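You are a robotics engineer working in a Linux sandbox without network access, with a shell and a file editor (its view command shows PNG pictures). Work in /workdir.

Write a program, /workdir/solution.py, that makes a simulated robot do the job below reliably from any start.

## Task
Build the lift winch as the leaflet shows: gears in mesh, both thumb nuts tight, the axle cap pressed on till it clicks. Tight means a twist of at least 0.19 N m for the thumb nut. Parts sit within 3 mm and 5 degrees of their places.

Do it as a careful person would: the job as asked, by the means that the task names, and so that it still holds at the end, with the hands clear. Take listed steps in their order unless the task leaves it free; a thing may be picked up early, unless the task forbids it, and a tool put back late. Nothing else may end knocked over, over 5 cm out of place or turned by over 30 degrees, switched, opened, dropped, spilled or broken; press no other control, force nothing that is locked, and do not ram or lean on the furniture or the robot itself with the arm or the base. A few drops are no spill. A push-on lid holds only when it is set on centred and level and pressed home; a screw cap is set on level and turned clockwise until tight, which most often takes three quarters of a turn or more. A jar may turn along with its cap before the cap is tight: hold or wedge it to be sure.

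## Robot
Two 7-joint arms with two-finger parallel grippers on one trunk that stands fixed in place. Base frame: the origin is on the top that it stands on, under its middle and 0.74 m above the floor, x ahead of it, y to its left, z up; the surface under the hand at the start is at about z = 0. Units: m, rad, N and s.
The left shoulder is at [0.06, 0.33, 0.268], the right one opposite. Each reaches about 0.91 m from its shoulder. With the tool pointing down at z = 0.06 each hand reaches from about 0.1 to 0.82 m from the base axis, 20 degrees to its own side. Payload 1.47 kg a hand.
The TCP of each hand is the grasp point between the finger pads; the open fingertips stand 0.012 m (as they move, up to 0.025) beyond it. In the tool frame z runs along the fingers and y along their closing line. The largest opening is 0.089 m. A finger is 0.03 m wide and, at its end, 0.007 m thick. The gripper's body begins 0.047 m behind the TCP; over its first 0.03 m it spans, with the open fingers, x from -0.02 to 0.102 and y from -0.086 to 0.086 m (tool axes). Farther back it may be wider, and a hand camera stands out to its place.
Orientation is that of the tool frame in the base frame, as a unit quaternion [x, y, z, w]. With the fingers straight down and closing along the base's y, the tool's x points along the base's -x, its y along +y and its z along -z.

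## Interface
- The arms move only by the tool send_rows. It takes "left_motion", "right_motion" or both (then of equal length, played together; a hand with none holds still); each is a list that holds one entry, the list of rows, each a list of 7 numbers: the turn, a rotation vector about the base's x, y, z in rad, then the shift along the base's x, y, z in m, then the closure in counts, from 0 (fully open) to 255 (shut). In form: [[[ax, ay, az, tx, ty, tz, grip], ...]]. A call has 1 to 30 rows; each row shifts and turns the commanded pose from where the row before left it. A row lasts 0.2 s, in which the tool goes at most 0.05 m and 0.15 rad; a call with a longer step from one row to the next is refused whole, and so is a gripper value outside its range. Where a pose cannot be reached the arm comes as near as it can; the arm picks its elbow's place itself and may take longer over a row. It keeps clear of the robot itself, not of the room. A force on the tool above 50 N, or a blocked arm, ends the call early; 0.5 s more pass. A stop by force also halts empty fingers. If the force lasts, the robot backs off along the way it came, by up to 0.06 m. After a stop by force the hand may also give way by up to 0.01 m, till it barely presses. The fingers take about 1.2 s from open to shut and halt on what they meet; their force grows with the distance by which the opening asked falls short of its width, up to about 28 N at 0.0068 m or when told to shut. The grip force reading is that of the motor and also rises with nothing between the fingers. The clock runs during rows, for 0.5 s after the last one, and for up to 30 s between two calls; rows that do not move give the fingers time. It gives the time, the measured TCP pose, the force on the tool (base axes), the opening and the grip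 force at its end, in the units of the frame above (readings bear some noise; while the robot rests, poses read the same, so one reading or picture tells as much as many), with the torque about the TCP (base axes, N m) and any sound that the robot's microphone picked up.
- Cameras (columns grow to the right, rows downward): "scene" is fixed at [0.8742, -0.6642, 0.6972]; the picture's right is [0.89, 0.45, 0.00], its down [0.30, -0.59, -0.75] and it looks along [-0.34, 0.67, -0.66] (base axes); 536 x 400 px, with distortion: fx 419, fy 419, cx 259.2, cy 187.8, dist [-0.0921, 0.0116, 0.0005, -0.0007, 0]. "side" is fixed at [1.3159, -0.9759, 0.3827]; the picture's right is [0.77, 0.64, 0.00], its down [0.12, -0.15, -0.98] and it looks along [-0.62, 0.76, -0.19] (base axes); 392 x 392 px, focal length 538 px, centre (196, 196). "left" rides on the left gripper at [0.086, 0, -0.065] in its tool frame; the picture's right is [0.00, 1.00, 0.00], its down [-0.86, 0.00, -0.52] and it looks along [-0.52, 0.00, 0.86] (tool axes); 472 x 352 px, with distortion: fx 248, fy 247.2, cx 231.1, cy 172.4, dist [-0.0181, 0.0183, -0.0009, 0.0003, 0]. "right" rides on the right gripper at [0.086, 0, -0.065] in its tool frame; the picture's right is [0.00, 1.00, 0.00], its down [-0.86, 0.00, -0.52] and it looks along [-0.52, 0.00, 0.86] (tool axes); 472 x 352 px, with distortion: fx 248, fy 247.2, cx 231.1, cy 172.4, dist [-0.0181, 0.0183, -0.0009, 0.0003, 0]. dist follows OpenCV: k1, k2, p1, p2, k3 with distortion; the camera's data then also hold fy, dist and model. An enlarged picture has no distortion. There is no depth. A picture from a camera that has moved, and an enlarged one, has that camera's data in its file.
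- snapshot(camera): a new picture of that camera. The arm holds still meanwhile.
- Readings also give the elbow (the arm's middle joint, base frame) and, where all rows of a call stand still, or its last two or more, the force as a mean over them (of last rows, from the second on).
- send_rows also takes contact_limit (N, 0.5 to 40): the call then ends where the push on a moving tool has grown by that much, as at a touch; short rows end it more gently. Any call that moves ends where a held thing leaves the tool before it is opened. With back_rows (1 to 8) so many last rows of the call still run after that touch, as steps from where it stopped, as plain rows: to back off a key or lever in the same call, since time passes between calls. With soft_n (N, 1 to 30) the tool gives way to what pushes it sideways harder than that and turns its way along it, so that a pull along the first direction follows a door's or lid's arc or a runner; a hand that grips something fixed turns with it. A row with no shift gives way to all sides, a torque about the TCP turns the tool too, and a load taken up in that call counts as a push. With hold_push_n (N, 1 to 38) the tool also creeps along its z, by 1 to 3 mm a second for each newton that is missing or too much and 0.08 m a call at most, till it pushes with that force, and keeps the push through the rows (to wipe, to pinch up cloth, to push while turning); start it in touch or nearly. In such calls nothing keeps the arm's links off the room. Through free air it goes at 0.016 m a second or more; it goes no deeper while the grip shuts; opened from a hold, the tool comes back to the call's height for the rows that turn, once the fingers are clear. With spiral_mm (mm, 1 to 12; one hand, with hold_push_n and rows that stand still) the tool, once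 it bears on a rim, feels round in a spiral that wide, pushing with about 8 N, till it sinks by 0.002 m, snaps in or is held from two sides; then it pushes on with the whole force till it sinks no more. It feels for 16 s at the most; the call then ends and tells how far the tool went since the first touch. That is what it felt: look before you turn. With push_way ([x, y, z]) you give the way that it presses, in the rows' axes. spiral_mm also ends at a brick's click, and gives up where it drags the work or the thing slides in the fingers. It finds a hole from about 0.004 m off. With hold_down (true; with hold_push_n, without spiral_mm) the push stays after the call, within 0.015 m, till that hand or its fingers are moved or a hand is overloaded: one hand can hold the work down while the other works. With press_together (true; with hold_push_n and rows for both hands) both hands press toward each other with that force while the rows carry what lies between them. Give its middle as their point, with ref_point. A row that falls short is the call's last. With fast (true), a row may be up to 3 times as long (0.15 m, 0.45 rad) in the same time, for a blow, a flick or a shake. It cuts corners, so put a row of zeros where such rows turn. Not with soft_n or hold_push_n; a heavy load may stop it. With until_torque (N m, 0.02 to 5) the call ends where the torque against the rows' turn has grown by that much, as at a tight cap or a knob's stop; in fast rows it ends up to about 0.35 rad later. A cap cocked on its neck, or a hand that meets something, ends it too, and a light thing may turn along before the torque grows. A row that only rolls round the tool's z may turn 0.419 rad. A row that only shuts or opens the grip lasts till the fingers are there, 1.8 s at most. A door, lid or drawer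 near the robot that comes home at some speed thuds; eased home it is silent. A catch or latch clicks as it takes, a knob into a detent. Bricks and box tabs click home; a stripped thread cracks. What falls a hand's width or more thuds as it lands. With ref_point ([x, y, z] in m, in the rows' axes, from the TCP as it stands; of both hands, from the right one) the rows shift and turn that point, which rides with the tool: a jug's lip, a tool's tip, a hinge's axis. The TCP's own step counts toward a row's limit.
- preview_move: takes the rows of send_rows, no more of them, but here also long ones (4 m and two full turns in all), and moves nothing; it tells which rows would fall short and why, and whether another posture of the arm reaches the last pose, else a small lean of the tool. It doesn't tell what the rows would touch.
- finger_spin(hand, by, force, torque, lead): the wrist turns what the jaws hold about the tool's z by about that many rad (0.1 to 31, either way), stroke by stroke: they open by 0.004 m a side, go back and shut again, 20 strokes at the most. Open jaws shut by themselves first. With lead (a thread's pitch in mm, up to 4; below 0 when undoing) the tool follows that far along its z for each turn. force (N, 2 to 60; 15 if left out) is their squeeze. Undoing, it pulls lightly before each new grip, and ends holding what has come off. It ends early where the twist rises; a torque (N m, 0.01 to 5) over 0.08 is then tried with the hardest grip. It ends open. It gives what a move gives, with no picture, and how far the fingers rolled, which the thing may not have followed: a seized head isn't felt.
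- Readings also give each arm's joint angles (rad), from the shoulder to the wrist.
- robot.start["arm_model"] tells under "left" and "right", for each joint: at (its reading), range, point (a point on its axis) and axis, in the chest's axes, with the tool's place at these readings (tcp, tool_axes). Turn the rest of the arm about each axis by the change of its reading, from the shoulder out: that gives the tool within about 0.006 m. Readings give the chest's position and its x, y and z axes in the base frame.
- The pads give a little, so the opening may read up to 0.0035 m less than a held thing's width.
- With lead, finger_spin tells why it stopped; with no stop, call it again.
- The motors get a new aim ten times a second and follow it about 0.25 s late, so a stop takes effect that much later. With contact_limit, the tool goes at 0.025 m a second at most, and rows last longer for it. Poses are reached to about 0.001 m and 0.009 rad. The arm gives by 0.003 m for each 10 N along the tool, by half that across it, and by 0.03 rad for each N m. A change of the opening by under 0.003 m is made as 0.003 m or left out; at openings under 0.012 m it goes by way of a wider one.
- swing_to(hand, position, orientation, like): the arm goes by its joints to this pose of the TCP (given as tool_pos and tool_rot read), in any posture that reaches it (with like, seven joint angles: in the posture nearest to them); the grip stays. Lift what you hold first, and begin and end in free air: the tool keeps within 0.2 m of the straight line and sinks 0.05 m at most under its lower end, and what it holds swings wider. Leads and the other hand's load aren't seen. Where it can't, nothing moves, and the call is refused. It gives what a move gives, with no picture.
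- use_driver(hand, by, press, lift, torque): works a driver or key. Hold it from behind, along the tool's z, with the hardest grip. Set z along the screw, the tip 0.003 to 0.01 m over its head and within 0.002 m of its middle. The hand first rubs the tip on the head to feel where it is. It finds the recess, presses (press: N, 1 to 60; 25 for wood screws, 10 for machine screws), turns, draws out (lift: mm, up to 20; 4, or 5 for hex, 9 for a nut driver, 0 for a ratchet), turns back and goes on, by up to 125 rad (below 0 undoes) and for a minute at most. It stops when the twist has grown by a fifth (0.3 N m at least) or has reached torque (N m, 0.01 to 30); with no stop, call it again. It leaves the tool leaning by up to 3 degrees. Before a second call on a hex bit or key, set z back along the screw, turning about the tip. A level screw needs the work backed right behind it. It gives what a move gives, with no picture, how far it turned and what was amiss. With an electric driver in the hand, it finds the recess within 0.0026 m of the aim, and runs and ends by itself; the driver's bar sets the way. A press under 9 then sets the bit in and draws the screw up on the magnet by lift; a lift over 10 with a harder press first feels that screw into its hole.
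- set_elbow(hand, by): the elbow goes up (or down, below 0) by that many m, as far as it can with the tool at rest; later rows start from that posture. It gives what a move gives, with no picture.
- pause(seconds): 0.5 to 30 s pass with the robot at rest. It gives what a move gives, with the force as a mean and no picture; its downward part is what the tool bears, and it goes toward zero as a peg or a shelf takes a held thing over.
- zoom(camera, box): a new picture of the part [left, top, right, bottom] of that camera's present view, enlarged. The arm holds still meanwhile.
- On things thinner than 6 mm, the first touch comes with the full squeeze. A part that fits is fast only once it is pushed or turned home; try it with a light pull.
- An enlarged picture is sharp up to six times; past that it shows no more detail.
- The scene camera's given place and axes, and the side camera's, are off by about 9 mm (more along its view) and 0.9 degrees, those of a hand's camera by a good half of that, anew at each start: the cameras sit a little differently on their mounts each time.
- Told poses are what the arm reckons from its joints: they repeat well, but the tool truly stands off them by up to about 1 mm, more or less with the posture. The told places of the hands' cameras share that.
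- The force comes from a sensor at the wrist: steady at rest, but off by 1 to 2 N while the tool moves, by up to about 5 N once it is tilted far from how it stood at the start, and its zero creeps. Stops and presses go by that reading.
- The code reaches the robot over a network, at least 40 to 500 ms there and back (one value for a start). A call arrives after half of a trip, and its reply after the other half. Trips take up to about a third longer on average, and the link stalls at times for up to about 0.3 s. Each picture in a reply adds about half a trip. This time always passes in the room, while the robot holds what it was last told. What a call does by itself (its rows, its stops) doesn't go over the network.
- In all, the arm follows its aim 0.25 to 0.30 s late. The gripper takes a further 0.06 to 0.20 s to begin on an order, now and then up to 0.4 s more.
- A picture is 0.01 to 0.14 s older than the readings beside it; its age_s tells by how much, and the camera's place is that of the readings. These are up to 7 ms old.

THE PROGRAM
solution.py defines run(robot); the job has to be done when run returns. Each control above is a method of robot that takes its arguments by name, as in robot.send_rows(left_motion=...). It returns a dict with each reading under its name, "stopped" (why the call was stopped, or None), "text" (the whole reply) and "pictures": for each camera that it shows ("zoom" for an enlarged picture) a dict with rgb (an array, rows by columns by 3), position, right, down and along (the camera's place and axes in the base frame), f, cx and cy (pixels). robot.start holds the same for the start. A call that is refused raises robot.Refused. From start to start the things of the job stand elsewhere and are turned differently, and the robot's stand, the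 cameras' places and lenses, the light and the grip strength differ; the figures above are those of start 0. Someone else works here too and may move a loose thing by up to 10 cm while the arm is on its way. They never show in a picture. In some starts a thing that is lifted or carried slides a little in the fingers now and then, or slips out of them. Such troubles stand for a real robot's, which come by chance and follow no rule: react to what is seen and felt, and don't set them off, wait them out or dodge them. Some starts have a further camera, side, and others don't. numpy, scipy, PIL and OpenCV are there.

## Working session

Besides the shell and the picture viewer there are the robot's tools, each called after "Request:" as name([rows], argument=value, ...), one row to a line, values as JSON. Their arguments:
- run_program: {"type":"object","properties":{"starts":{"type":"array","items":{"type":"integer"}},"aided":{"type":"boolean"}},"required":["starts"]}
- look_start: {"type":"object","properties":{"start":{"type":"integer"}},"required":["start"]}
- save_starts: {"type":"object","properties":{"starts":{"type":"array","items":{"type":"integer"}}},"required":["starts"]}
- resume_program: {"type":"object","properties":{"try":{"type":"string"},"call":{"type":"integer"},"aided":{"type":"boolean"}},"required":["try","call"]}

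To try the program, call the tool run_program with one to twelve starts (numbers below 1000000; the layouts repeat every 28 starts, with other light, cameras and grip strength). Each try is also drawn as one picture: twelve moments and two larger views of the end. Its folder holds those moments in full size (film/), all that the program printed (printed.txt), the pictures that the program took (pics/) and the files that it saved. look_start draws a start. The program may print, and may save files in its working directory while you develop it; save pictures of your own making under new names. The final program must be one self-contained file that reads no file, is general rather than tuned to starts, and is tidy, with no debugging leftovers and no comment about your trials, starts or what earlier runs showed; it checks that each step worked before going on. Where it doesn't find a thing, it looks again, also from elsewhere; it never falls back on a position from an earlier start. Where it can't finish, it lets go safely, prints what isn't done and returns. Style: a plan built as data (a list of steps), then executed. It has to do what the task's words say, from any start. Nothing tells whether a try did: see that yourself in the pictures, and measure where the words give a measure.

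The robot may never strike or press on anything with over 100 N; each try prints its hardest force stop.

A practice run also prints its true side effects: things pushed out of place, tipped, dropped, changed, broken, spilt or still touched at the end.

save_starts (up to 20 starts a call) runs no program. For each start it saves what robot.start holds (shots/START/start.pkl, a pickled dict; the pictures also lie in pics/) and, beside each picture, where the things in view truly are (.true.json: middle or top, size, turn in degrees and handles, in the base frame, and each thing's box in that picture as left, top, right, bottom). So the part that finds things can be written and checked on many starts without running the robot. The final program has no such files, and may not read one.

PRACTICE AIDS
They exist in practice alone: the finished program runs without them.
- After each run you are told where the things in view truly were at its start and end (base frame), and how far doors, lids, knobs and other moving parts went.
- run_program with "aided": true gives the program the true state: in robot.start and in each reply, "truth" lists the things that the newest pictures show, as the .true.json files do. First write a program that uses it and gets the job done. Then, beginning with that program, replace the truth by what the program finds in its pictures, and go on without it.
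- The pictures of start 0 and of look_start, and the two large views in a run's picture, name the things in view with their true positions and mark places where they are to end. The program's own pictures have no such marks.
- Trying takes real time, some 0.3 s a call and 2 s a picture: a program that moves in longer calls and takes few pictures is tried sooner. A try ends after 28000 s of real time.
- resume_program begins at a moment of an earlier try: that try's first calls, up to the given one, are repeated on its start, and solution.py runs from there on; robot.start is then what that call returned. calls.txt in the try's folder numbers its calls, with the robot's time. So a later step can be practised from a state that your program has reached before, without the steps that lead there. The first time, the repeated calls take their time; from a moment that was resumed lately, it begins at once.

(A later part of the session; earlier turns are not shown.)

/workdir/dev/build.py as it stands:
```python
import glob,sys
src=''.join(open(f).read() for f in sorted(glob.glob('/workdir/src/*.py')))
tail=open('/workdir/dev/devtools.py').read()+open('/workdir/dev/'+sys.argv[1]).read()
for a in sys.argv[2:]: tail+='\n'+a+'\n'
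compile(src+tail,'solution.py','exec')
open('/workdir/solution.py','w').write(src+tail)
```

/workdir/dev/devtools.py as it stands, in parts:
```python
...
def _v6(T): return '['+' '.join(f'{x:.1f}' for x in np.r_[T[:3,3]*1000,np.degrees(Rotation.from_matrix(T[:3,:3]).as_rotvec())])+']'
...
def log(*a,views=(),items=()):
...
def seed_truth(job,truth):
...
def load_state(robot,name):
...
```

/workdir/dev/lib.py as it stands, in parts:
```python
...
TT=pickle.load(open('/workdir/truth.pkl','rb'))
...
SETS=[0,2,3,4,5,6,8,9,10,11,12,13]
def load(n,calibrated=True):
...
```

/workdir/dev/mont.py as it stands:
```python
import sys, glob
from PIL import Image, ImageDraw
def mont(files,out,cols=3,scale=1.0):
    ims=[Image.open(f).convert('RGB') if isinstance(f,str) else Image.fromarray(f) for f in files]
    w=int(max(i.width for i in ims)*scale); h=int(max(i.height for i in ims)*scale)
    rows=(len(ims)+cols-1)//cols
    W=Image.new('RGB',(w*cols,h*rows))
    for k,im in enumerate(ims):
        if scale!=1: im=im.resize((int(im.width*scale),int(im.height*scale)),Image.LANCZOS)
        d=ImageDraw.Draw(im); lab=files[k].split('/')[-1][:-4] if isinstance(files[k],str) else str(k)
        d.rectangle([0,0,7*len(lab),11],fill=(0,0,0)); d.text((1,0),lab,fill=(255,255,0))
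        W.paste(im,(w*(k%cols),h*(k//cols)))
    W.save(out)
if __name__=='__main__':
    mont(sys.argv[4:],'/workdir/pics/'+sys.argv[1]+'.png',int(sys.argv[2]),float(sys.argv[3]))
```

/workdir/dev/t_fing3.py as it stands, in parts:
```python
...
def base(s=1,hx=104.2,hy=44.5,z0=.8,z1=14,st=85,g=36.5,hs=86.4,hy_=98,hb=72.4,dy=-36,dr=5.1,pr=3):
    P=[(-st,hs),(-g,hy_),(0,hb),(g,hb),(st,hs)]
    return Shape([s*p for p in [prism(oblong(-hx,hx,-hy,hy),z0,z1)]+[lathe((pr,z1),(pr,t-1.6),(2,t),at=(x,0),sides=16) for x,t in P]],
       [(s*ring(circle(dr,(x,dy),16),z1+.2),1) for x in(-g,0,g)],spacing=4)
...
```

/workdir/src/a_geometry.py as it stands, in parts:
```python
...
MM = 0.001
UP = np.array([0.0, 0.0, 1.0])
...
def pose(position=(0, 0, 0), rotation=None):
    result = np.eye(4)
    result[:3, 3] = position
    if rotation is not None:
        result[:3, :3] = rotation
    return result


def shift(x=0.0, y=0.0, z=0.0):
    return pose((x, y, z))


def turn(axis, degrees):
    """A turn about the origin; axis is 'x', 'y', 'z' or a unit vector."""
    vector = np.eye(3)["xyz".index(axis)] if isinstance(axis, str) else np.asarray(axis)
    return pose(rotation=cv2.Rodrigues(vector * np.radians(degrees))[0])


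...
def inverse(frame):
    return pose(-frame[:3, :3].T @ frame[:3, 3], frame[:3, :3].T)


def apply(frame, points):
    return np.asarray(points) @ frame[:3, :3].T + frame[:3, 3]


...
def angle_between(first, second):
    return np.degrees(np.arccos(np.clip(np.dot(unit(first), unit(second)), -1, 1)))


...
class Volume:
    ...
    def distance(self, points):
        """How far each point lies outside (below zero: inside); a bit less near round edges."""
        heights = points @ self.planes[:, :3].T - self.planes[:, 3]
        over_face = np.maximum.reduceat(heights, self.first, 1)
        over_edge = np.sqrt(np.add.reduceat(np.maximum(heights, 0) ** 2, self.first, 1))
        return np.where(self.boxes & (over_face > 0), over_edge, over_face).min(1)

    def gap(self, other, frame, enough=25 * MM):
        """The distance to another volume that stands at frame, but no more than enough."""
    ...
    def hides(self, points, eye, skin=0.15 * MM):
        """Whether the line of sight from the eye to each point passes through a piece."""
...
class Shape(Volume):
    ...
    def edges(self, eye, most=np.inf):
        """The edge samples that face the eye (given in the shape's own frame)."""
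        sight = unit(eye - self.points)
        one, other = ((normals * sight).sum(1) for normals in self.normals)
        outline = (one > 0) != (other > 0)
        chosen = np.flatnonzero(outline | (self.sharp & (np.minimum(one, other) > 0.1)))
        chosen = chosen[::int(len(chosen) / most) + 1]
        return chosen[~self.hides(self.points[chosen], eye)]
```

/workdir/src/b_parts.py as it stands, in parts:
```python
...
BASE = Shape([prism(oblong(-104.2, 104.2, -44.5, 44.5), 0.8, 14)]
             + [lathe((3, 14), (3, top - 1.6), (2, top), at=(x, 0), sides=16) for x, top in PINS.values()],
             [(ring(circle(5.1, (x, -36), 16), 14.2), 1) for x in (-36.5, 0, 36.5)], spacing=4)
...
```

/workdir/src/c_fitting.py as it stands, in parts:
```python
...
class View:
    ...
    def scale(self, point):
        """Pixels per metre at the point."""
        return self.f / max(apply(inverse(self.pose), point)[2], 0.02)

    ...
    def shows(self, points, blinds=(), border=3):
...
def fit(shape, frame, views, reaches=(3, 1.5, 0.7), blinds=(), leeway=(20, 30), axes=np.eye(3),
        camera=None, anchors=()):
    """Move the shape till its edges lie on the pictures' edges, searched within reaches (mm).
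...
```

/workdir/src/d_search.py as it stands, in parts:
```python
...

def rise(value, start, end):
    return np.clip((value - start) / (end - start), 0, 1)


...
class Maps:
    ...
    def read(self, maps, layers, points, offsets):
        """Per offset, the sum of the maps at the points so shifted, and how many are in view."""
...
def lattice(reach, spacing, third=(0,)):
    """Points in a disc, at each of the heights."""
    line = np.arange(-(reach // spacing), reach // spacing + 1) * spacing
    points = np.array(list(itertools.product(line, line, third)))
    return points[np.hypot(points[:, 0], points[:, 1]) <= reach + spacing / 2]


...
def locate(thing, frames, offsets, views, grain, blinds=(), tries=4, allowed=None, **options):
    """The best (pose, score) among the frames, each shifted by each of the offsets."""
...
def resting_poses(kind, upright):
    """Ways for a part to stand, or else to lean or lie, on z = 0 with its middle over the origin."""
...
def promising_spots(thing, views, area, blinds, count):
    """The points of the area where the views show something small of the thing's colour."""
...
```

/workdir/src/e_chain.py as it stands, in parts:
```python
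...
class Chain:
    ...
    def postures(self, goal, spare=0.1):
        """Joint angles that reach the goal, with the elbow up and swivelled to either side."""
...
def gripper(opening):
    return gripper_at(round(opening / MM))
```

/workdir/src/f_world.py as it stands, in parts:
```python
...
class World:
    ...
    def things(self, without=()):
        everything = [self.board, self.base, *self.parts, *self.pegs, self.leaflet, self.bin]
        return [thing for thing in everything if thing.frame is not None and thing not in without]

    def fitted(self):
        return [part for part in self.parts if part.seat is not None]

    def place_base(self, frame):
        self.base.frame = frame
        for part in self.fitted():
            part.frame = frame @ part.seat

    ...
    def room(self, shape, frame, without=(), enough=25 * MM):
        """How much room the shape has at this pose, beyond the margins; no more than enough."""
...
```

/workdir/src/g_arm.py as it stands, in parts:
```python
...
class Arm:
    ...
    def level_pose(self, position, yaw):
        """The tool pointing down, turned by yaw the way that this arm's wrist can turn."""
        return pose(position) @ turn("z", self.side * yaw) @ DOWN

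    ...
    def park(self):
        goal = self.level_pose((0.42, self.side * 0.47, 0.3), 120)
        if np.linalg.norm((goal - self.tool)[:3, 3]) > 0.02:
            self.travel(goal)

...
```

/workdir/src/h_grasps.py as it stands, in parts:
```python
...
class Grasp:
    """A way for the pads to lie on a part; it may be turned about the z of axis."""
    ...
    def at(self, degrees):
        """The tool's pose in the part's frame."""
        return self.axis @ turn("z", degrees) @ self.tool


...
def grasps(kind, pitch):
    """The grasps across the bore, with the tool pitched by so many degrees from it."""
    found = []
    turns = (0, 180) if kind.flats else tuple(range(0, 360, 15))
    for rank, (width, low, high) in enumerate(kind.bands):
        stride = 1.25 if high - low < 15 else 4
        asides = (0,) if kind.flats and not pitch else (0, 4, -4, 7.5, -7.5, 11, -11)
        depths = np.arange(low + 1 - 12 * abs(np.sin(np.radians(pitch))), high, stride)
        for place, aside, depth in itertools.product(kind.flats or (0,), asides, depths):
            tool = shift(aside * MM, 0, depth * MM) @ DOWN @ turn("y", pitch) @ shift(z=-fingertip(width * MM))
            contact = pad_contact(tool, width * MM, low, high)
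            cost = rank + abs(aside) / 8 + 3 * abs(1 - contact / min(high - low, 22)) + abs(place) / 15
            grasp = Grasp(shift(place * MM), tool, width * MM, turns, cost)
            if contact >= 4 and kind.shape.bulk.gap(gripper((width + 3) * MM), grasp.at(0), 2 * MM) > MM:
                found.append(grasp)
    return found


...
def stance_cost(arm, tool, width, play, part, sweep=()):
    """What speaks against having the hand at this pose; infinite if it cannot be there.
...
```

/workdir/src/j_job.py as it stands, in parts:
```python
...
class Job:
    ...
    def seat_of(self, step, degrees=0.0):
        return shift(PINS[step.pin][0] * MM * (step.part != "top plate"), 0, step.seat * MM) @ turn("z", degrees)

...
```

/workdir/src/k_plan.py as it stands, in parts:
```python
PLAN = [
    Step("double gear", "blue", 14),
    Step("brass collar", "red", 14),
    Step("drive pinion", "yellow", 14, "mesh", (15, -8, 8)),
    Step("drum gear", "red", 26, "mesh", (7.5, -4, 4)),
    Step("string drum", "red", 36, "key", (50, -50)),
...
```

Request:
resume_program(try="017_start7", call=289, aided=true)

```text
start 7: the program crashed; ended at 486 s after 0 calls; force stops 0; side effects: none; picture: runs/019_start7/film.png
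truly, at the start (base frame, m): winch base middle [0.465, -0.07, 0.061], turned 90.0 degrees; double gear middle [0.413, -0.275, 0.023], turned -93.0 degrees; drive pinion middle [0.5, -0.301, 0.049], turned 104.0 degrees; brass collar middle [0.469, -0.254, 0.018], turned 129.0 degrees; drum gear middle [0.636, -0.286, 0.021], turned -21.0 degrees; string drum middle [0.481, -0.435, 0.014], turned 137.0 degrees; white spacer middle [0.603, 0.228, 0.026], turned -70.0 degrees; black pillar middle [0.354, 0.077, 0.026], turned 103.0 degrees; black pillar middle [0.569, 0.162, 0.038], turned 83.0 degrees; top plate middle [0.6, -0.07, 0.025], turned 90.0 degrees; winch crank middle [0.591, -0.219, 0.029], turned -43.0 degrees; thumb nut middle [0.487, 0.066, 0.018], turned 54.0 degrees; thumb nut middle [0.561, 0.311, 0.006], turned 139.0 degrees; axle cap middle [0.69, 0.01, 0.007], turned 149.0 degrees; winch leaflet middle [0.211, 0.039, 0.133], turned 84.0 degrees; winch project board middle [0.525, -0.07, 0.011], turned 90.0 degrees
truly, at the end (base frame, m): winch base middle [0.465, -0.07, 0.061], turned 90.0 degrees; double gear middle [0.465, -0.07, 0.037], turned 92.0 degrees; drive pinion middle [0.465, -0.106, 0.063], turned -2.0 degrees; drum gear middle [0.465, -0.033, 0.047], turned -89.0 degrees; string drum middle [0.516, -0.493, 0.02], turned -150.0 degrees; white spacer middle [0.466, -0.07, 0.062], turned 109.0 degrees; black pillar middle [0.465, -0.154, 0.052], turned 113.0 degrees; black pillar middle [0.465, 0.015, 0.052], turned -161.0 degrees; top plate middle [0.464, -0.07, 0.081], turned 90.0 degrees; winch crank middle [0.591, -0.219, 0.029], turned -43.0 degrees; thumb nut middle [0.487, 0.066, 0.018], turned 54.0 degrees; thumb nut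 middle [0.561, 0.311, 0.006], turned 139.0 degrees; axle cap middle [0.69, 0.01, 0.007], turned 149.0 degrees; winch project board middle [0.525, -0.07, 0.011], turned 90.0 degrees; winch leaflet middle [0.211, 0.039, 0.133], turned 84.0 degrees; orange t-shirt middle [0.18, -0.544, 0.039], its own corners (two of the hem, then the upper outer ends) [[0.185, -0.463, 0.006], [0.203, -0.539, 0.005], [0.082, -0.56, 0.005], [0.253, -0.483, 0.007]], the middle of its top edge [0.128, -0.636, 0.006], 17% lying open
Traceback (most recent call last):
  File "solution.py", line 1593, in run
    job.carry_out(step); break
    ~~~~~~~~~~~~~^^^^^^
  File "solution.py", line 1486, in carry_out
    arm = transfer.arm
          ^^^^^^^^^^^^
AttributeError: 'NoneType' object has no attribute 'arm'
```

```bash
cd /workdir/dev && cat > st.py <<'E'
from lib import *
exec(open('/workdir/dev/devtools.py').read())
class Fake:
    Refused=Exception
    def __init__(s,start): s.start=start
def state(run,k):
    S=pickle.load(open(f'/workdir/runs/{run}/state{k}.pkl','rb'))
    job=load_state(Fake(S['start']),f'/workdir/runs/{run}/state{k}.pkl')
    for a in job.arms:
        j=a.postures(a.level_pose((0.42,a.side*.47,.3),120))[0][1]; job.readings[a.hand+'_joint angles']=j
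    return job
E
python - <<'E'
from st import *
job=state('017_start7',9); w=job.world
p=[p for p in w.parts if p.name=='winch crank'][0]; step=PLAN[11]
G=grasps(p.kind,0); print(len(G))
goal=w.base.frame@job.seat_of(step,-90)
for g in G[:12]:
    print(_v6(g.at(0)),[round(w.room(gripper(g.width+.011),p.frame@g.at(d),[p])*1e3,1) for d in (0,180)],[round(w.room(gripper(g.width+.007),goal@g.at(d),[p])*1e3,1) for d in (0,180)],
      [stance_cost(job.arms[0],goal@g.at(d),g.width,.007,p) for d in (0,180)],[stance_cost(job.arms[0],p.frame@g.at(d),g.width,.011,p) for d in (0,180)])
E
```

```text
18Traceback (most recent call last):
  File "<stdin>", line 7, in <module>
NameError: name '_v6' is not defined
```

```bash
cd /workdir/dev && sed -i 's/_v6/v6/g' devtools.py t_*.py && python - <<'E'
exec(open('st.py').read())
job=state('017_start7',9); w=job.world
p=[p for p in w.parts if p.name=='winch crank'][0]; step=PLAN[11]
G=grasps(p.kind,0); print(len(G))
goal=w.base.frame@job.seat_of(step,-90)
for g in G[:6]:
    print(v6(g.at(0)),[round(w.room(gripper(g.width+.011),p.frame@g.at(d),[p])*1e3,1) for d in (0,180)],[round(w.room(gripper(g.width+.007),goal@g.at(d),[p])*1e3,1) for d in (0,180)],
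      [stance_cost(job.arms[0],goal@g.at(d),g.width,.007,p) for d in (0,180)],[stance_cost(job.arms[0],p.frame@g.at(d),g.width,.011,p) for d in (0,180)])
print([(t.name,v6(inverse(w.base.frame)@t.frame)) for t in w.fitted()])
E
```

```text
18
[4.0 0.0 26.5 0.0 180.0 0.0] [np.float64(0.2), np.float64(0.2)] [np.float64(2.1), np.float64(2.1)] [np.float64(0.8390011459168245), np.float64(0.5977540251137378)] [inf, inf]
[4.0 0.0 27.7 0.0 180.0 0.0] [np.float64(1.4), np.float64(1.4)] [np.float64(3.3), np.float64(3.3)] [np.float64(0.8389808829761227), np.float64(0.5977540251137308)] [np.float64(0.9682203389830527), np.float64(0.9682203389830527)]
[4.0 0.0 29.0 0.0 180.0 0.0] [np.float64(2.7), np.float64(2.7)] [np.float64(4.6), np.float64(4.6)] [np.float64(0.5844271428566539), np.float64(0.3432203389830226)] [np.float64(0.3432203389830521), np.float64(0.3432203389830521)]
[4.0 0.0 30.2 0.0 180.0 0.0] [np.float64(3.9), np.float64(3.9)] [np.float64(5.3), np.float64(5.3)] [np.float64(0.24118695761409514), np.float64(-3.3306690738754696e-16)] [np.float64(-3.3306690738754696e-16), np.float64(-3.3306690738754696e-16)]
[4.0 0.0 31.5 0.0 180.0 0.0] [np.float64(5.2), np.float64(5.2)] [np.float64(5.3), np.float64(5.3)] [np.float64(0.24116731784309764), np.float64(-3.3306690738754696e-16)] [np.float64(-3.3306690738754696e-16), np.float64(-3.3306690738754696e-16)]
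[4.0 0.0 32.7 0.0 180.0 0.0] [np.float64(6.4), np.float64(6.4)] [np.float64(6.3), np.float64(6.3)] [np.float64(0.2411478833034254), np.float64(-3.3306690738754696e-16)] [np.float64(-3.3306690738754696e-16), np.float64(-3.3306690738754696e-16)]
[('double gear', '[0.0 0.0 14.0 0.0 -0.0 0.1]'), ('drum gear', '[36.5 0.0 26.0 0.0 0.0 -179.9]'), ('drive pinion', '[-36.5 0.0 14.0 -0.0 0.0 -0.1]'), ('top plate', '[-0.0 -0.0 65.0 0.0 -0.0 0.4]'), ('black pillar', '[-85.0 0.0 14.0 -0.0 0.0 -0.1]'), ('black pillar', '[85.0 0.0 14.0 -0.0 0.0 104.7]'), ('white spacer', '[0.0 0.0 36.0 -0.0 0.0 -0.1]'), ('brass collar', '[36.5 0.0 14.0 -0.0 0.0 -14.7]')]
```

```bash
cd /workdir && cat >> dev/x_crank.py <<'E'
_plan=Job.plan
def plan(self,part,step,arms):
    if len(arms)==2:
        for a in arms: a.park()
    return _plan(self,part,step,arms)
Job.plan=plan
E
cat dev/run_aided.py dev/x_crank.py > dev/tmp.py; python dev/build.py tmp.py "RESUME=('017_start7',9)"
```

```text
(no output)
```

Request:
resume_program(try="017_start7", call=289, aided=true)

```text
start 7: the program crashed; ended at 557 s after 59 calls; force stops 0; side effects: lw crank is still touched; picture: runs/020_start7/film.png
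truly, at the start (base frame, m): winch base middle [0.465, -0.07, 0.061], turned 90.0 degrees; double gear middle [0.413, -0.275, 0.023], turned -93.0 degrees; drive pinion middle [0.5, -0.301, 0.049], turned 104.0 degrees; brass collar middle [0.469, -0.254, 0.018], turned 129.0 degrees; drum gear middle [0.636, -0.286, 0.021], turned -21.0 degrees; string drum middle [0.481, -0.435, 0.014], turned 137.0 degrees; white spacer middle [0.603, 0.228, 0.026], turned -70.0 degrees; black pillar middle [0.354, 0.077, 0.026], turned 103.0 degrees; black pillar middle [0.569, 0.162, 0.038], turned 83.0 degrees; top plate middle [0.6, -0.07, 0.025], turned 90.0 degrees; winch crank middle [0.591, -0.219, 0.029], turned -43.0 degrees; thumb nut middle [0.487, 0.066, 0.018], turned 54.0 degrees; thumb nut middle [0.561, 0.311, 0.006], turned 139.0 degrees; axle cap middle [0.69, 0.01, 0.007], turned 149.0 degrees; winch leaflet middle [0.211, 0.039, 0.133], turned 84.0 degrees; winch project board middle [0.525, -0.07, 0.011], turned 90.0 degrees
truly, at the end (base frame, m): winch base middle [0.465, -0.07, 0.061], turned 90.0 degrees; double gear middle [0.465, -0.07, 0.037], turned 92.0 degrees; drive pinion middle [0.465, -0.106, 0.063], turned -2.0 degrees; drum gear middle [0.465, -0.033, 0.047], turned -89.0 degrees; string drum middle [0.516, -0.493, 0.02], turned -150.0 degrees; white spacer middle [0.466, -0.07, 0.062], turned 109.0 degrees; black pillar middle [0.465, -0.154, 0.052], turned 113.0 degrees; black pillar middle [0.465, 0.015, 0.052], turned -161.0 degrees; top plate middle [0.464, -0.07, 0.081], turned 90.0 degrees; winch crank middle [0.462, -0.104, 0.13], turned 180.0 degrees; thumb nut middle [0.487, 0.066, 0.018], turned 54.0 degrees; thumb nut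 middle [0.561, 0.311, 0.006], turned 139.0 degrees; axle cap middle [0.69, 0.01, 0.007], turned 149.0 degrees; winch project board middle [0.525, -0.07, 0.011], turned 90.0 degrees; winch leaflet middle [0.211, 0.039, 0.133], turned 84.0 degrees; recorder project board middle [0.47, -0.27, -0.244], turned 90.0 degrees
Traceback (most recent call last):
  File "solution.py", line 1593, in run
    job.carry_out(step); break
    ~~~~~~~~~~~~~^^^^^^
  File "solution.py", line 1493, in carry_out
    self.thread(arm, step, seat)
    ~~~~~~~~~~~^^^^^^^^^^^^^^^^^
  File "solution.py", line 1422, in thread
    raise Trouble("no entry")
<run_path>.Trouble: no entry
```

```bash
cd /workdir && cat > dev/lg <<'E'
#!/bin/bash
sed 's/-0\.0\([] ]\)/0\1/g; s/\([[ ]\)0\.0\([] ]\)/\10\2/g; s/\([[ ]\)0\.0\([] ]\)/\10\2/g' /workdir/runs/$1/log.txt | cut -c1-${2:-220}
E
chmod +x dev/lg; dev/lg 020_start7 | head -12;  python dev/mont.py m 2 1.2 runs/020_start7/dbg/{001_0,001_1,002_0,003_0}*.jpg
```

```text
486s c289 ===== 9 winch crank on the yellow
500s c294 inspected winch crank 0.5912 [-0.3 0.3 -1.4 0 0 -0.6] #1
500s c294 plan winch crank on the yellow right 1.946 [0 0 31.5 0 180.0 0] [585.6 -213.5 42.0 -66.8 -167.1 0] [467.6 -105.7 116.9 -180.0 0.7 0.3]
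508s c300 gripped winch crank 0.0199 0.0196 [-0.2 0.1 0 0.1 0 0.1] [-0.4  0.4  0.2]
514s c304 in hand 0.5363 [-3.0 0.7 0.5 0 0.8 0.1] 0.544 [-3.2 0.7 0.8 0 0.6 0.2] #2
514s c305 base 0.725 [-1.2 -0.6 0.2 0 0 0.2] #3
518s c308 touch [0.1 0 0 0 0 0] [-0.3 -0.1 -1.3 0.1 -0.2 0.2] True [-0.5  0.2  0.2]
519s c309 lowered False 99.75 [-36.4 -8.2 99.7 0.2 0 90.2] [-0.5  0.  -0.7]
521s c311 touch [1.0 0.2 0 0 0 0] [0.5 0.3 -1.1 -0.1 -0.1 -0.3] True [-0.3  0.1 -0.1]
522s c312 lowered False 99.94 [-36.7 -7.4 99.8 0 -0.1 89.7] [-0.4  0.  -0.6]
524s c314 touch [-1.4 0.2 0 0 0 0] [-1.3 0.3 -1.5 -0.1 -0.1 0.3] True [-0.6  0.3  0. ]
524s c315 lowered False 99.55 [-36.9 -9.4 99.6 0 -0.1 90.3] [-0.4  0.4 -0.5]
```

View /workdir/pics/m.png

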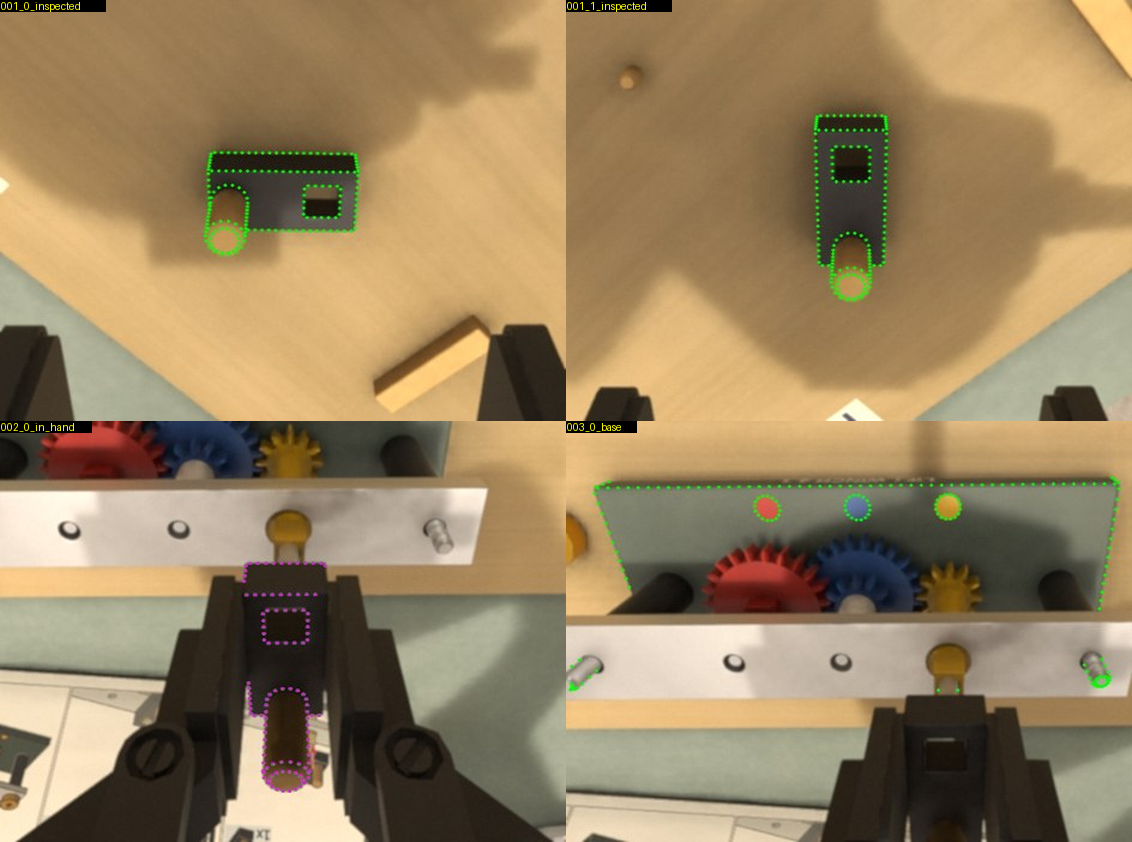

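```bash
cd /workdir && python - <<'E'
s=open('src/h_grasps.py').read()
s=s.replace('''    turns = (0, 180) if kind.flats else tuple(range(0, 360, 15))
''','''    turns = (0,) if kind.flats else tuple(range(0, 360, 15))
''')
s=s.replace('''            grasp = Grasp(shift(place * MM), tool, width * MM, turns, cost)
            if contact >= 4 and kind.shape.bulk.gap(gripper((width + 3) * MM), grasp.at(0), 2 * MM) > MM:
                found.append(grasp)
''','''            for side in (0, 180) if kind.flats else (0,):
                grasp = Grasp(shift(place * MM) @ turn("z", side), tool, width * MM, turns, cost)
                if contact >= 4 and kind.shape.bulk.gap(gripper((width + 3) * MM), grasp.at(0), 2 * MM) > MM:
                    found.append(grasp)
''')
open('src/h_grasps.py','w').write(s)
E
cat dev/run_aided.py dev/x_crank.py > dev/tmp.py; python dev/build.py tmp.py "RESUME=('017_start7',9)"
```

```text
(no output)
```

Request:
resume_program(try="017_start7", call=289, aided=true)

```text
start 7: the program crashed; ended at 530 s after 33 calls; force stops 0; side effects: none; picture: runs/021_start7/film.png
truly, at the start (base frame, m): winch base middle [0.465, -0.07, 0.061], turned 90.0 degrees; double gear middle [0.413, -0.275, 0.023], turned -93.0 degrees; drive pinion middle [0.5, -0.301, 0.049], turned 104.0 degrees; brass collar middle [0.469, -0.254, 0.018], turned 129.0 degrees; drum gear middle [0.636, -0.286, 0.021], turned -21.0 degrees; string drum middle [0.481, -0.435, 0.014], turned 137.0 degrees; white spacer middle [0.603, 0.228, 0.026], turned -70.0 degrees; black pillar middle [0.354, 0.077, 0.026], turned 103.0 degrees; black pillar middle [0.569, 0.162, 0.038], turned 83.0 degrees; top plate middle [0.6, -0.07, 0.025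], turned 90.0 degrees; winch crank middle [0.591, -0.219, 0.029], turned -43.0 degrees; thumb nut middle [0.487, 0.066, 0.018], turned 54.0 degrees; thumb nut middle [0.561, 0.311, 0.006], turned 139.0 degrees; axle cap middle [0.69, 0.01, 0.007], turned 149.0 degrees; winch leaflet middle [0.211, 0.039, 0.133], turned 84.0 degrees; winch project board middle [0.525, -0.07, 0.011], turned 90.0 degrees
truly, at the end (base frame, m): winch base middle [0.465, -0.07, 0.061], turned 90.0 degrees; double gear middle [0.465, -0.07, 0.037], turned 86.0 degrees; drive pinion middle [0.465, -0.106, 0.063], turned 3.0 degrees; drum gear middle [0.465, -0.033, 0.047], turned -89.0 degrees; string drum middle [0.516, -0.493, 0.02], turned -150.0 degrees; white spacer middle [0.465, -0.069, 0.062], turned 104.0 degrees; black pillar middle [0.465, -0.154, 0.052], turned 113.0 degrees; black pillar middle [0.465, 0.015, 0.052], turned -161.0 degrees; top plate middle [0.464, -0.07, 0.081], turned 90.0 degrees; winch crank middle [0.477, -0.105, 0.104], turned 3.0 degrees; thumb nut middle [0.487, 0.066, 0.018], turned 54.0 degrees; thumb nut middle [0.561, 0.311, 0.006], turned 139.0 degrees; axle cap middle [0.69, 0.01, 0.007], turned 149.0 degrees; winch project board middle [0.525, -0.07, 0.011], turned 90.0 degrees; orange t-shirt middle [0.18, -0.544, 0.039], its own corners (two of the hem, then the upper outer ends) [[0.185, -0.463, 0.006], [0.203, -0.539, 0.005], [0.082, -0.56, 0.005], [0.253, -0.483, 0.007]], the middle of its top edge [0.128, -0.636, 0.006], 17% lying open; wash tub middle [0.17, -0.535, 0.043], turned 90.0 degrees
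Traceback (most recent call last):
  File "solution.py", line 1594, in run
    job.carry_out(step); break
    ~~~~~~~~~~~~~^^^^^^
  File "solution.py", line 1493, in carry_out
    self.pick(part, transfer)
    ~~~~~~~~~^^^^^^^^^^^^^^^^
  File "solution.py", line 1352, in pick
    arm.travel(arm.raised(tool, way=way), tool)
    ~~~~~~~~~~^^^^^^^^^^^^^^^^^^^^^^^^^^^^^^^^^
  File "solution.py", line 998, in travel
    raise Trouble(f"the {self.hand} arm finds no clear way")
<run_path>.Trouble: the left arm finds no clear way
```

```bash
cd /workdir && dev/lg 021_start7; python dev/mont.py m 3 0.9 runs/021_start7/dbg/{002_0,004_0,005_0,006_0,007_0,009_0}*.jpg
```

```text
486s c289 ===== 9 winch crank on the yellow
495s c294 inspected winch crank 0.5311 [-0.1 0 -1.9 0 0 -1.0] #1
495s c294 plan winch crank on the yellow right 1.985 [0 0 31.5 0 180.0 0] [585.5 -213.9 41.6 166.9 -67.4 0] [467.6 -105.7 116.9 -180.0 0.7 0.3]
503s c300 gripped winch crank 0.0199 0.0196 [-0.2 -0.2 -0.1 0.1 -0.3 -0.1] [-0.5  0.6 -0.6]
507s c304 in hand 0.627 [-2.3 0.7 0.6 0 1.5 1.2] 0.6278 [-2.4 0.7 0.7 0 1.5 1.3] #2
507s c305 base 0.721 [-1.1 -0.4 0.2 0 0 0.1] #3
510s c308 touch [-0.1 0 0 0 0 0] [-0.1 0 -8.5 0.2 0 0.4] False [-0.3 -0.1  0. ]
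510s c308 pinion seat [-36.5 0 14.0 0 0 -0.1]
512s c309 lowered True 72 [-36.8 0.3 74.2 0.1 0.3 -89.6] [-0.4  0.   0.7]
512s c310 touch [-36.8 0.3 74.2 0.1 0.3 -89.6] [-0.4  0.   0.7] [-0.01 -0.02 -0.01] #4
513s c311 turn None
513s c312 turned [-37.2 0 74.3 -0.1 0.5 -69.6] [-0.6 -0.4 -0.1] [ 0.01 -0.05  0.  ] #5
515s c313 turn None
515s c314 turned [-36.6 0.2 74.3 0.1 0.5 -90.1] [-0.4  0.1  0. ] [ 0.   -0.02  0.01] #6
515s c314 reached [-36.6 0.2 74.3 0.1 0.5 -90.1]
518s c317 base after 0.6696 [0.2 0 -0.2 0 0 0]
518s c317 verified 0.2918 [0 -1.0 0.6 0 0 5.0] #7
518s c317 ===== 10 axle cap on the yellow
530s c322 inspected axle cap 0.7463 [-0.5 1.2 1.5 0 0 6.1] #8
530s c322 plan axle cap on the yellow left 4.997 [-7.5 0 29.0 0 180.0 0] [697.2 9.4 30.3 179.8 8.0 0] [471.7 -106.7 126.4 -180.0 0.4 0.3]
530s c322 TROUBLE the left arm finds no clear wayTraceback (most recent call last):
  File "/workdir/dev/mont.py", line 15, in <module>
    mont(sys.argv[4:],'/workdir/pics/'+sys.argv[1]+'.png',int(sys.argv[2]),float(sys.argv[3]))
    ~~~~^^^^^^^^^^^^^^^^^^^^^^^^^^^^^^^^^^^^^^^^^^^^^^^^^^^^^^^^^^^^^^^^^^^^^^^^^^^^^^^^^^^^^^
  File "/workdir/dev/mont.py", line 4, in mont
    ims=[Image.open(f).convert('RGB') if isinstance(f,str) else Image.fromarray(f) for f in files]
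         ~~~~~~~~~~^^^
    fp = builtins.open(filename, "rb")
FileNotFoundError: [Errno 2] No such file or directory: 'runs/021_start7/dbg/009_0*.jpg'
```

View /workdir/pics/m.png

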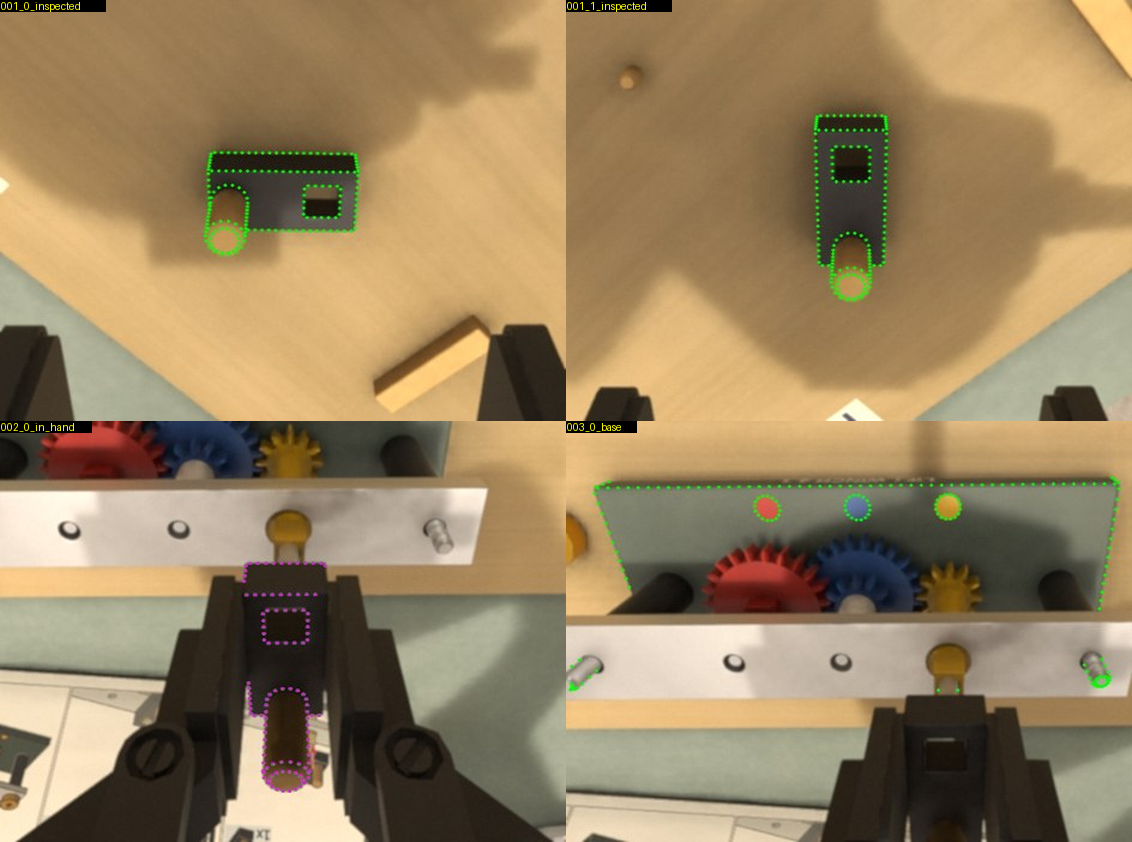

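```bash
cd /workdir
python - <<'E'
s=open('src/a_geometry.py').read()
s=s.replace("return chosen[~self.hides(self.points[chosen], eye)]","return chosen[~self.bulk.hides(self.points[chosen], eye)]")
open('src/a_geometry.py','w').write(s)
s=open('src/d_search.py').read()
s=s.replace("def rise(value","def ramp(value").replace("rise(","ramp(")
open('src/d_search.py','w').write(s)
s=open('src/f_world.py').read()
s=s.replace('''    def place_base(self''','''    def level(self, points):
        """The height of the table, the board or the base under each point."""
        levels = np.zeros(len(points))
        for thing in (self.board, self.base):
            low, high = thing.shape.pieces[0].min((0, 1)), thing.shape.pieces[0].max((0, 1))
            over = (np.abs(apply(inverse(thing.frame), points)[:, :2]) < high[:2]).all(1)
            levels[over] = thing.frame[2, 3] + high[2]
        return levels

    def is_possible(self, part, frame):
        """Whether the part can rest at this pose: not sunk, afloat, or inside another thing."""
        corners = apply(frame, part.shape.bulk.corners)
        over = (corners[:, 2] - self.level(corners)).min()
        near_base = np.linalg.norm((corners.mean(0) - self.base.middle)[:2]) < 0.12
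        if corners[:, 2].min() < -5 * MM or over > (0.09 if near_base else 0.016):
            return False
        core = apply(frame, part.shape.core)
        return all(np.mean(thing.shape.distance(apply(inverse(thing.frame), core)) < -MM) < 0.2
                   for thing in self.things([part]) if np.linalg.norm(thing.middle - core[0]) < thing.shape.radius + 0.1)

    def place_base(self''')
open('src/f_world.py','w').write(s)
E
cat > dev/t_search.py <<'E'
from lib import *
exec(open('devtools.py').read())
import time,sys
def look_for(w,part,views,area,upright,spots):
    grain=float(np.clip(part.shape.radius/14,2*MM,5*MM)); blinds=w.blinds([w.board]); out=[]
    for spot in spots:
        near=[v for v in views if v.shows(spot[None]+(0,0,.02),(),10)[0]]
        near=sorted(near,key=lambda v:-v.scale(spot))[:3]
        if not near: continue
        offs=lattice(max(14*MM,part.shape.radius*(.9 if part.shape.radius>.06 else .5)),grain); offs[:,2]=w.level(offs+spot)
        if part.name=='top plate': offs=np.vstack([offs,offs+(0,0,.009)])
        f,s=locate(part,[pose(spot)@f for f in resting_poses(part.kind,upright)],offs,near,grain,blinds,tries=2 if upright else 5,allowed=lambda f:w.is_possible(part,f),leeway=(8,15))
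        out.append((s,f))
    return out
for n in map(int,sys.argv[1:]) if len(sys.argv)>1 else SETS:
    cams,pan,cal=load(n)
    class J: world=World()
    seed_truth(J,TT[n]); w=J.world
    w.base.frame,_=fit(BASE,w.base.frame,cal['right'],(6,3,1.5,.7))
    T={p:p.middle for p in w.parts}
    for p in w.parts: p.frame=None
    area=np.array([(x,y,0) for x in np.arange(.18,.76,.004) for y in np.arange(-.56,.46,.004)]); area[:,2]=w.level(area)+.008
    t0=time.time(); msg=''
    order=sorted(w.parts,key=lambda p:-p.shape.radius)
    def err(p,f): return min(np.linalg.norm(apply(f,p.shape.middle)-T[q]) for q in T if q.name==p.name)*1e3 if f is not None else 999
    for upright,count,thr in((True,5,.42),(False,4,.15)):
        for p in order:
            if p.frame is not None: continue
            blinds=w.blinds([w.board]); t1=time.time()
            spots=list(promising_spots(p,pan,area,blinds,count))
            rank=[k for k,s in enumerate(spots) if min(np.hypot(*(s-T[q])[:2]) for q in T if q.name==p.name)<max(.016,p.shape.radius*.8)]
            R=look_for(w,p,pan,area,True,spots)
            if not upright: R+=look_for(w,p,pan,area,False,spots)
            R=sorted(R,key=lambda r:-r[0]); s,f=R[0]
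            false=max([r[0] for r in R if err(p,r[1])>12],default=0)
            if s>thr: p.frame=f
            msg+=f"{'' if upright else '*'}{p.name.split()[-1][:5]} {s:.2f}/{false:.2f} r{rank[0] if rank else '-'}"+(f' e{err(p,f):.0f}' if err(p,f)>3 else '')+(f' t{angle_between(f[:3,2],UP):.0f}' if f is not None and angle_between(f[:3,2],UP)>5 else '')+(f' {time.time()-t1:.0f}s' if time.time()-t1>3 else '')+'; '
    print(n,f'{time.time()-t0:.0f}s',msg,flush=True)
E
cd dev && python t_search.py 2 3 6
```

```text
2 18s plate 0.43/0.15 r- e6; pinio 0.42/0.07 r0; crank 0.32/0.17 r1 e4; pilla 0.12/0.12 r- e22; pilla 0.12/0.12 r- e22; drum 0.08/0.08 r- e135 t5; gear 0.58/0.17 r0; gear 0.51/0.10 r0; space 0.20/0.20 r- e507; nut 0.50/0.18 r3; nut 0.48/0.18 r3 t6; cap 0.47/0.11 r0; colla 0.46/0.15 r2; *pinio 0.42/0.15 r0 3s; *crank 0.32/0.19 r1 e4; *pilla 0.32/0.30 r- e11 t90; *pilla 0.23/0.23 r- e26 t90; *drum 0.13/0.13 r- e130 t76; *space 0.32/0.32 r- e486 t96; 
3 15s plate 0.62/0.11 r3; pinio 0.45/0.09 r0; crank 0.22/0.17 r0; pilla 0.71/0.10 r2; pilla 0.52/0.10 r2; drum 0.09/0.09 r- e109; gear 0.41/0.15 r0; gear 0.10/0.09 r- e10; space 0.59/0.17 r4; nut 0.61/0.23 r3; nut 0.52/0.23 r3; cap 0.53/0.16 r2; colla 0.42/0.11 r1; *crank 0.22/0.16 r0; *drum 0.11/0.11 r- e397 t80; *gear 0.41/0.16 r0; *gear 0.24/0.16 r- e6 t143; 
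6 20s plate 0.64/0.11 r2; pinio 0.20/0.12 r- e12; crank 0.20/0.17 r0 e8; pilla 0.23/0.23 r- e468 t6; pilla 0.23/0.23 r- e468 t6; drum 0.09/0.09 r- e167 t5; gear 0.27/0.04 r0; gear 0.36/0.09 r0; space 0.64/0.17 r4; nut 0.46/0.18 r3; nut 0.43/0.18 r3; cap 0.41/0.22 r1; colla 0.48/0.16 r0; *pinio 0.28/0.28 r- e14 t68; *crank 0.22/0.22 r0 e15 t175; *pilla 0.29/0.29 r- e13 t89; *pilla 0.22/0.22 r- e466 t13; *drum 0.09/0.09 r- e164 t16; *gear 0.27/0.16 r0; *gear 0.36/0.11 r0; *cap 0.41/0.20 r0; 
```

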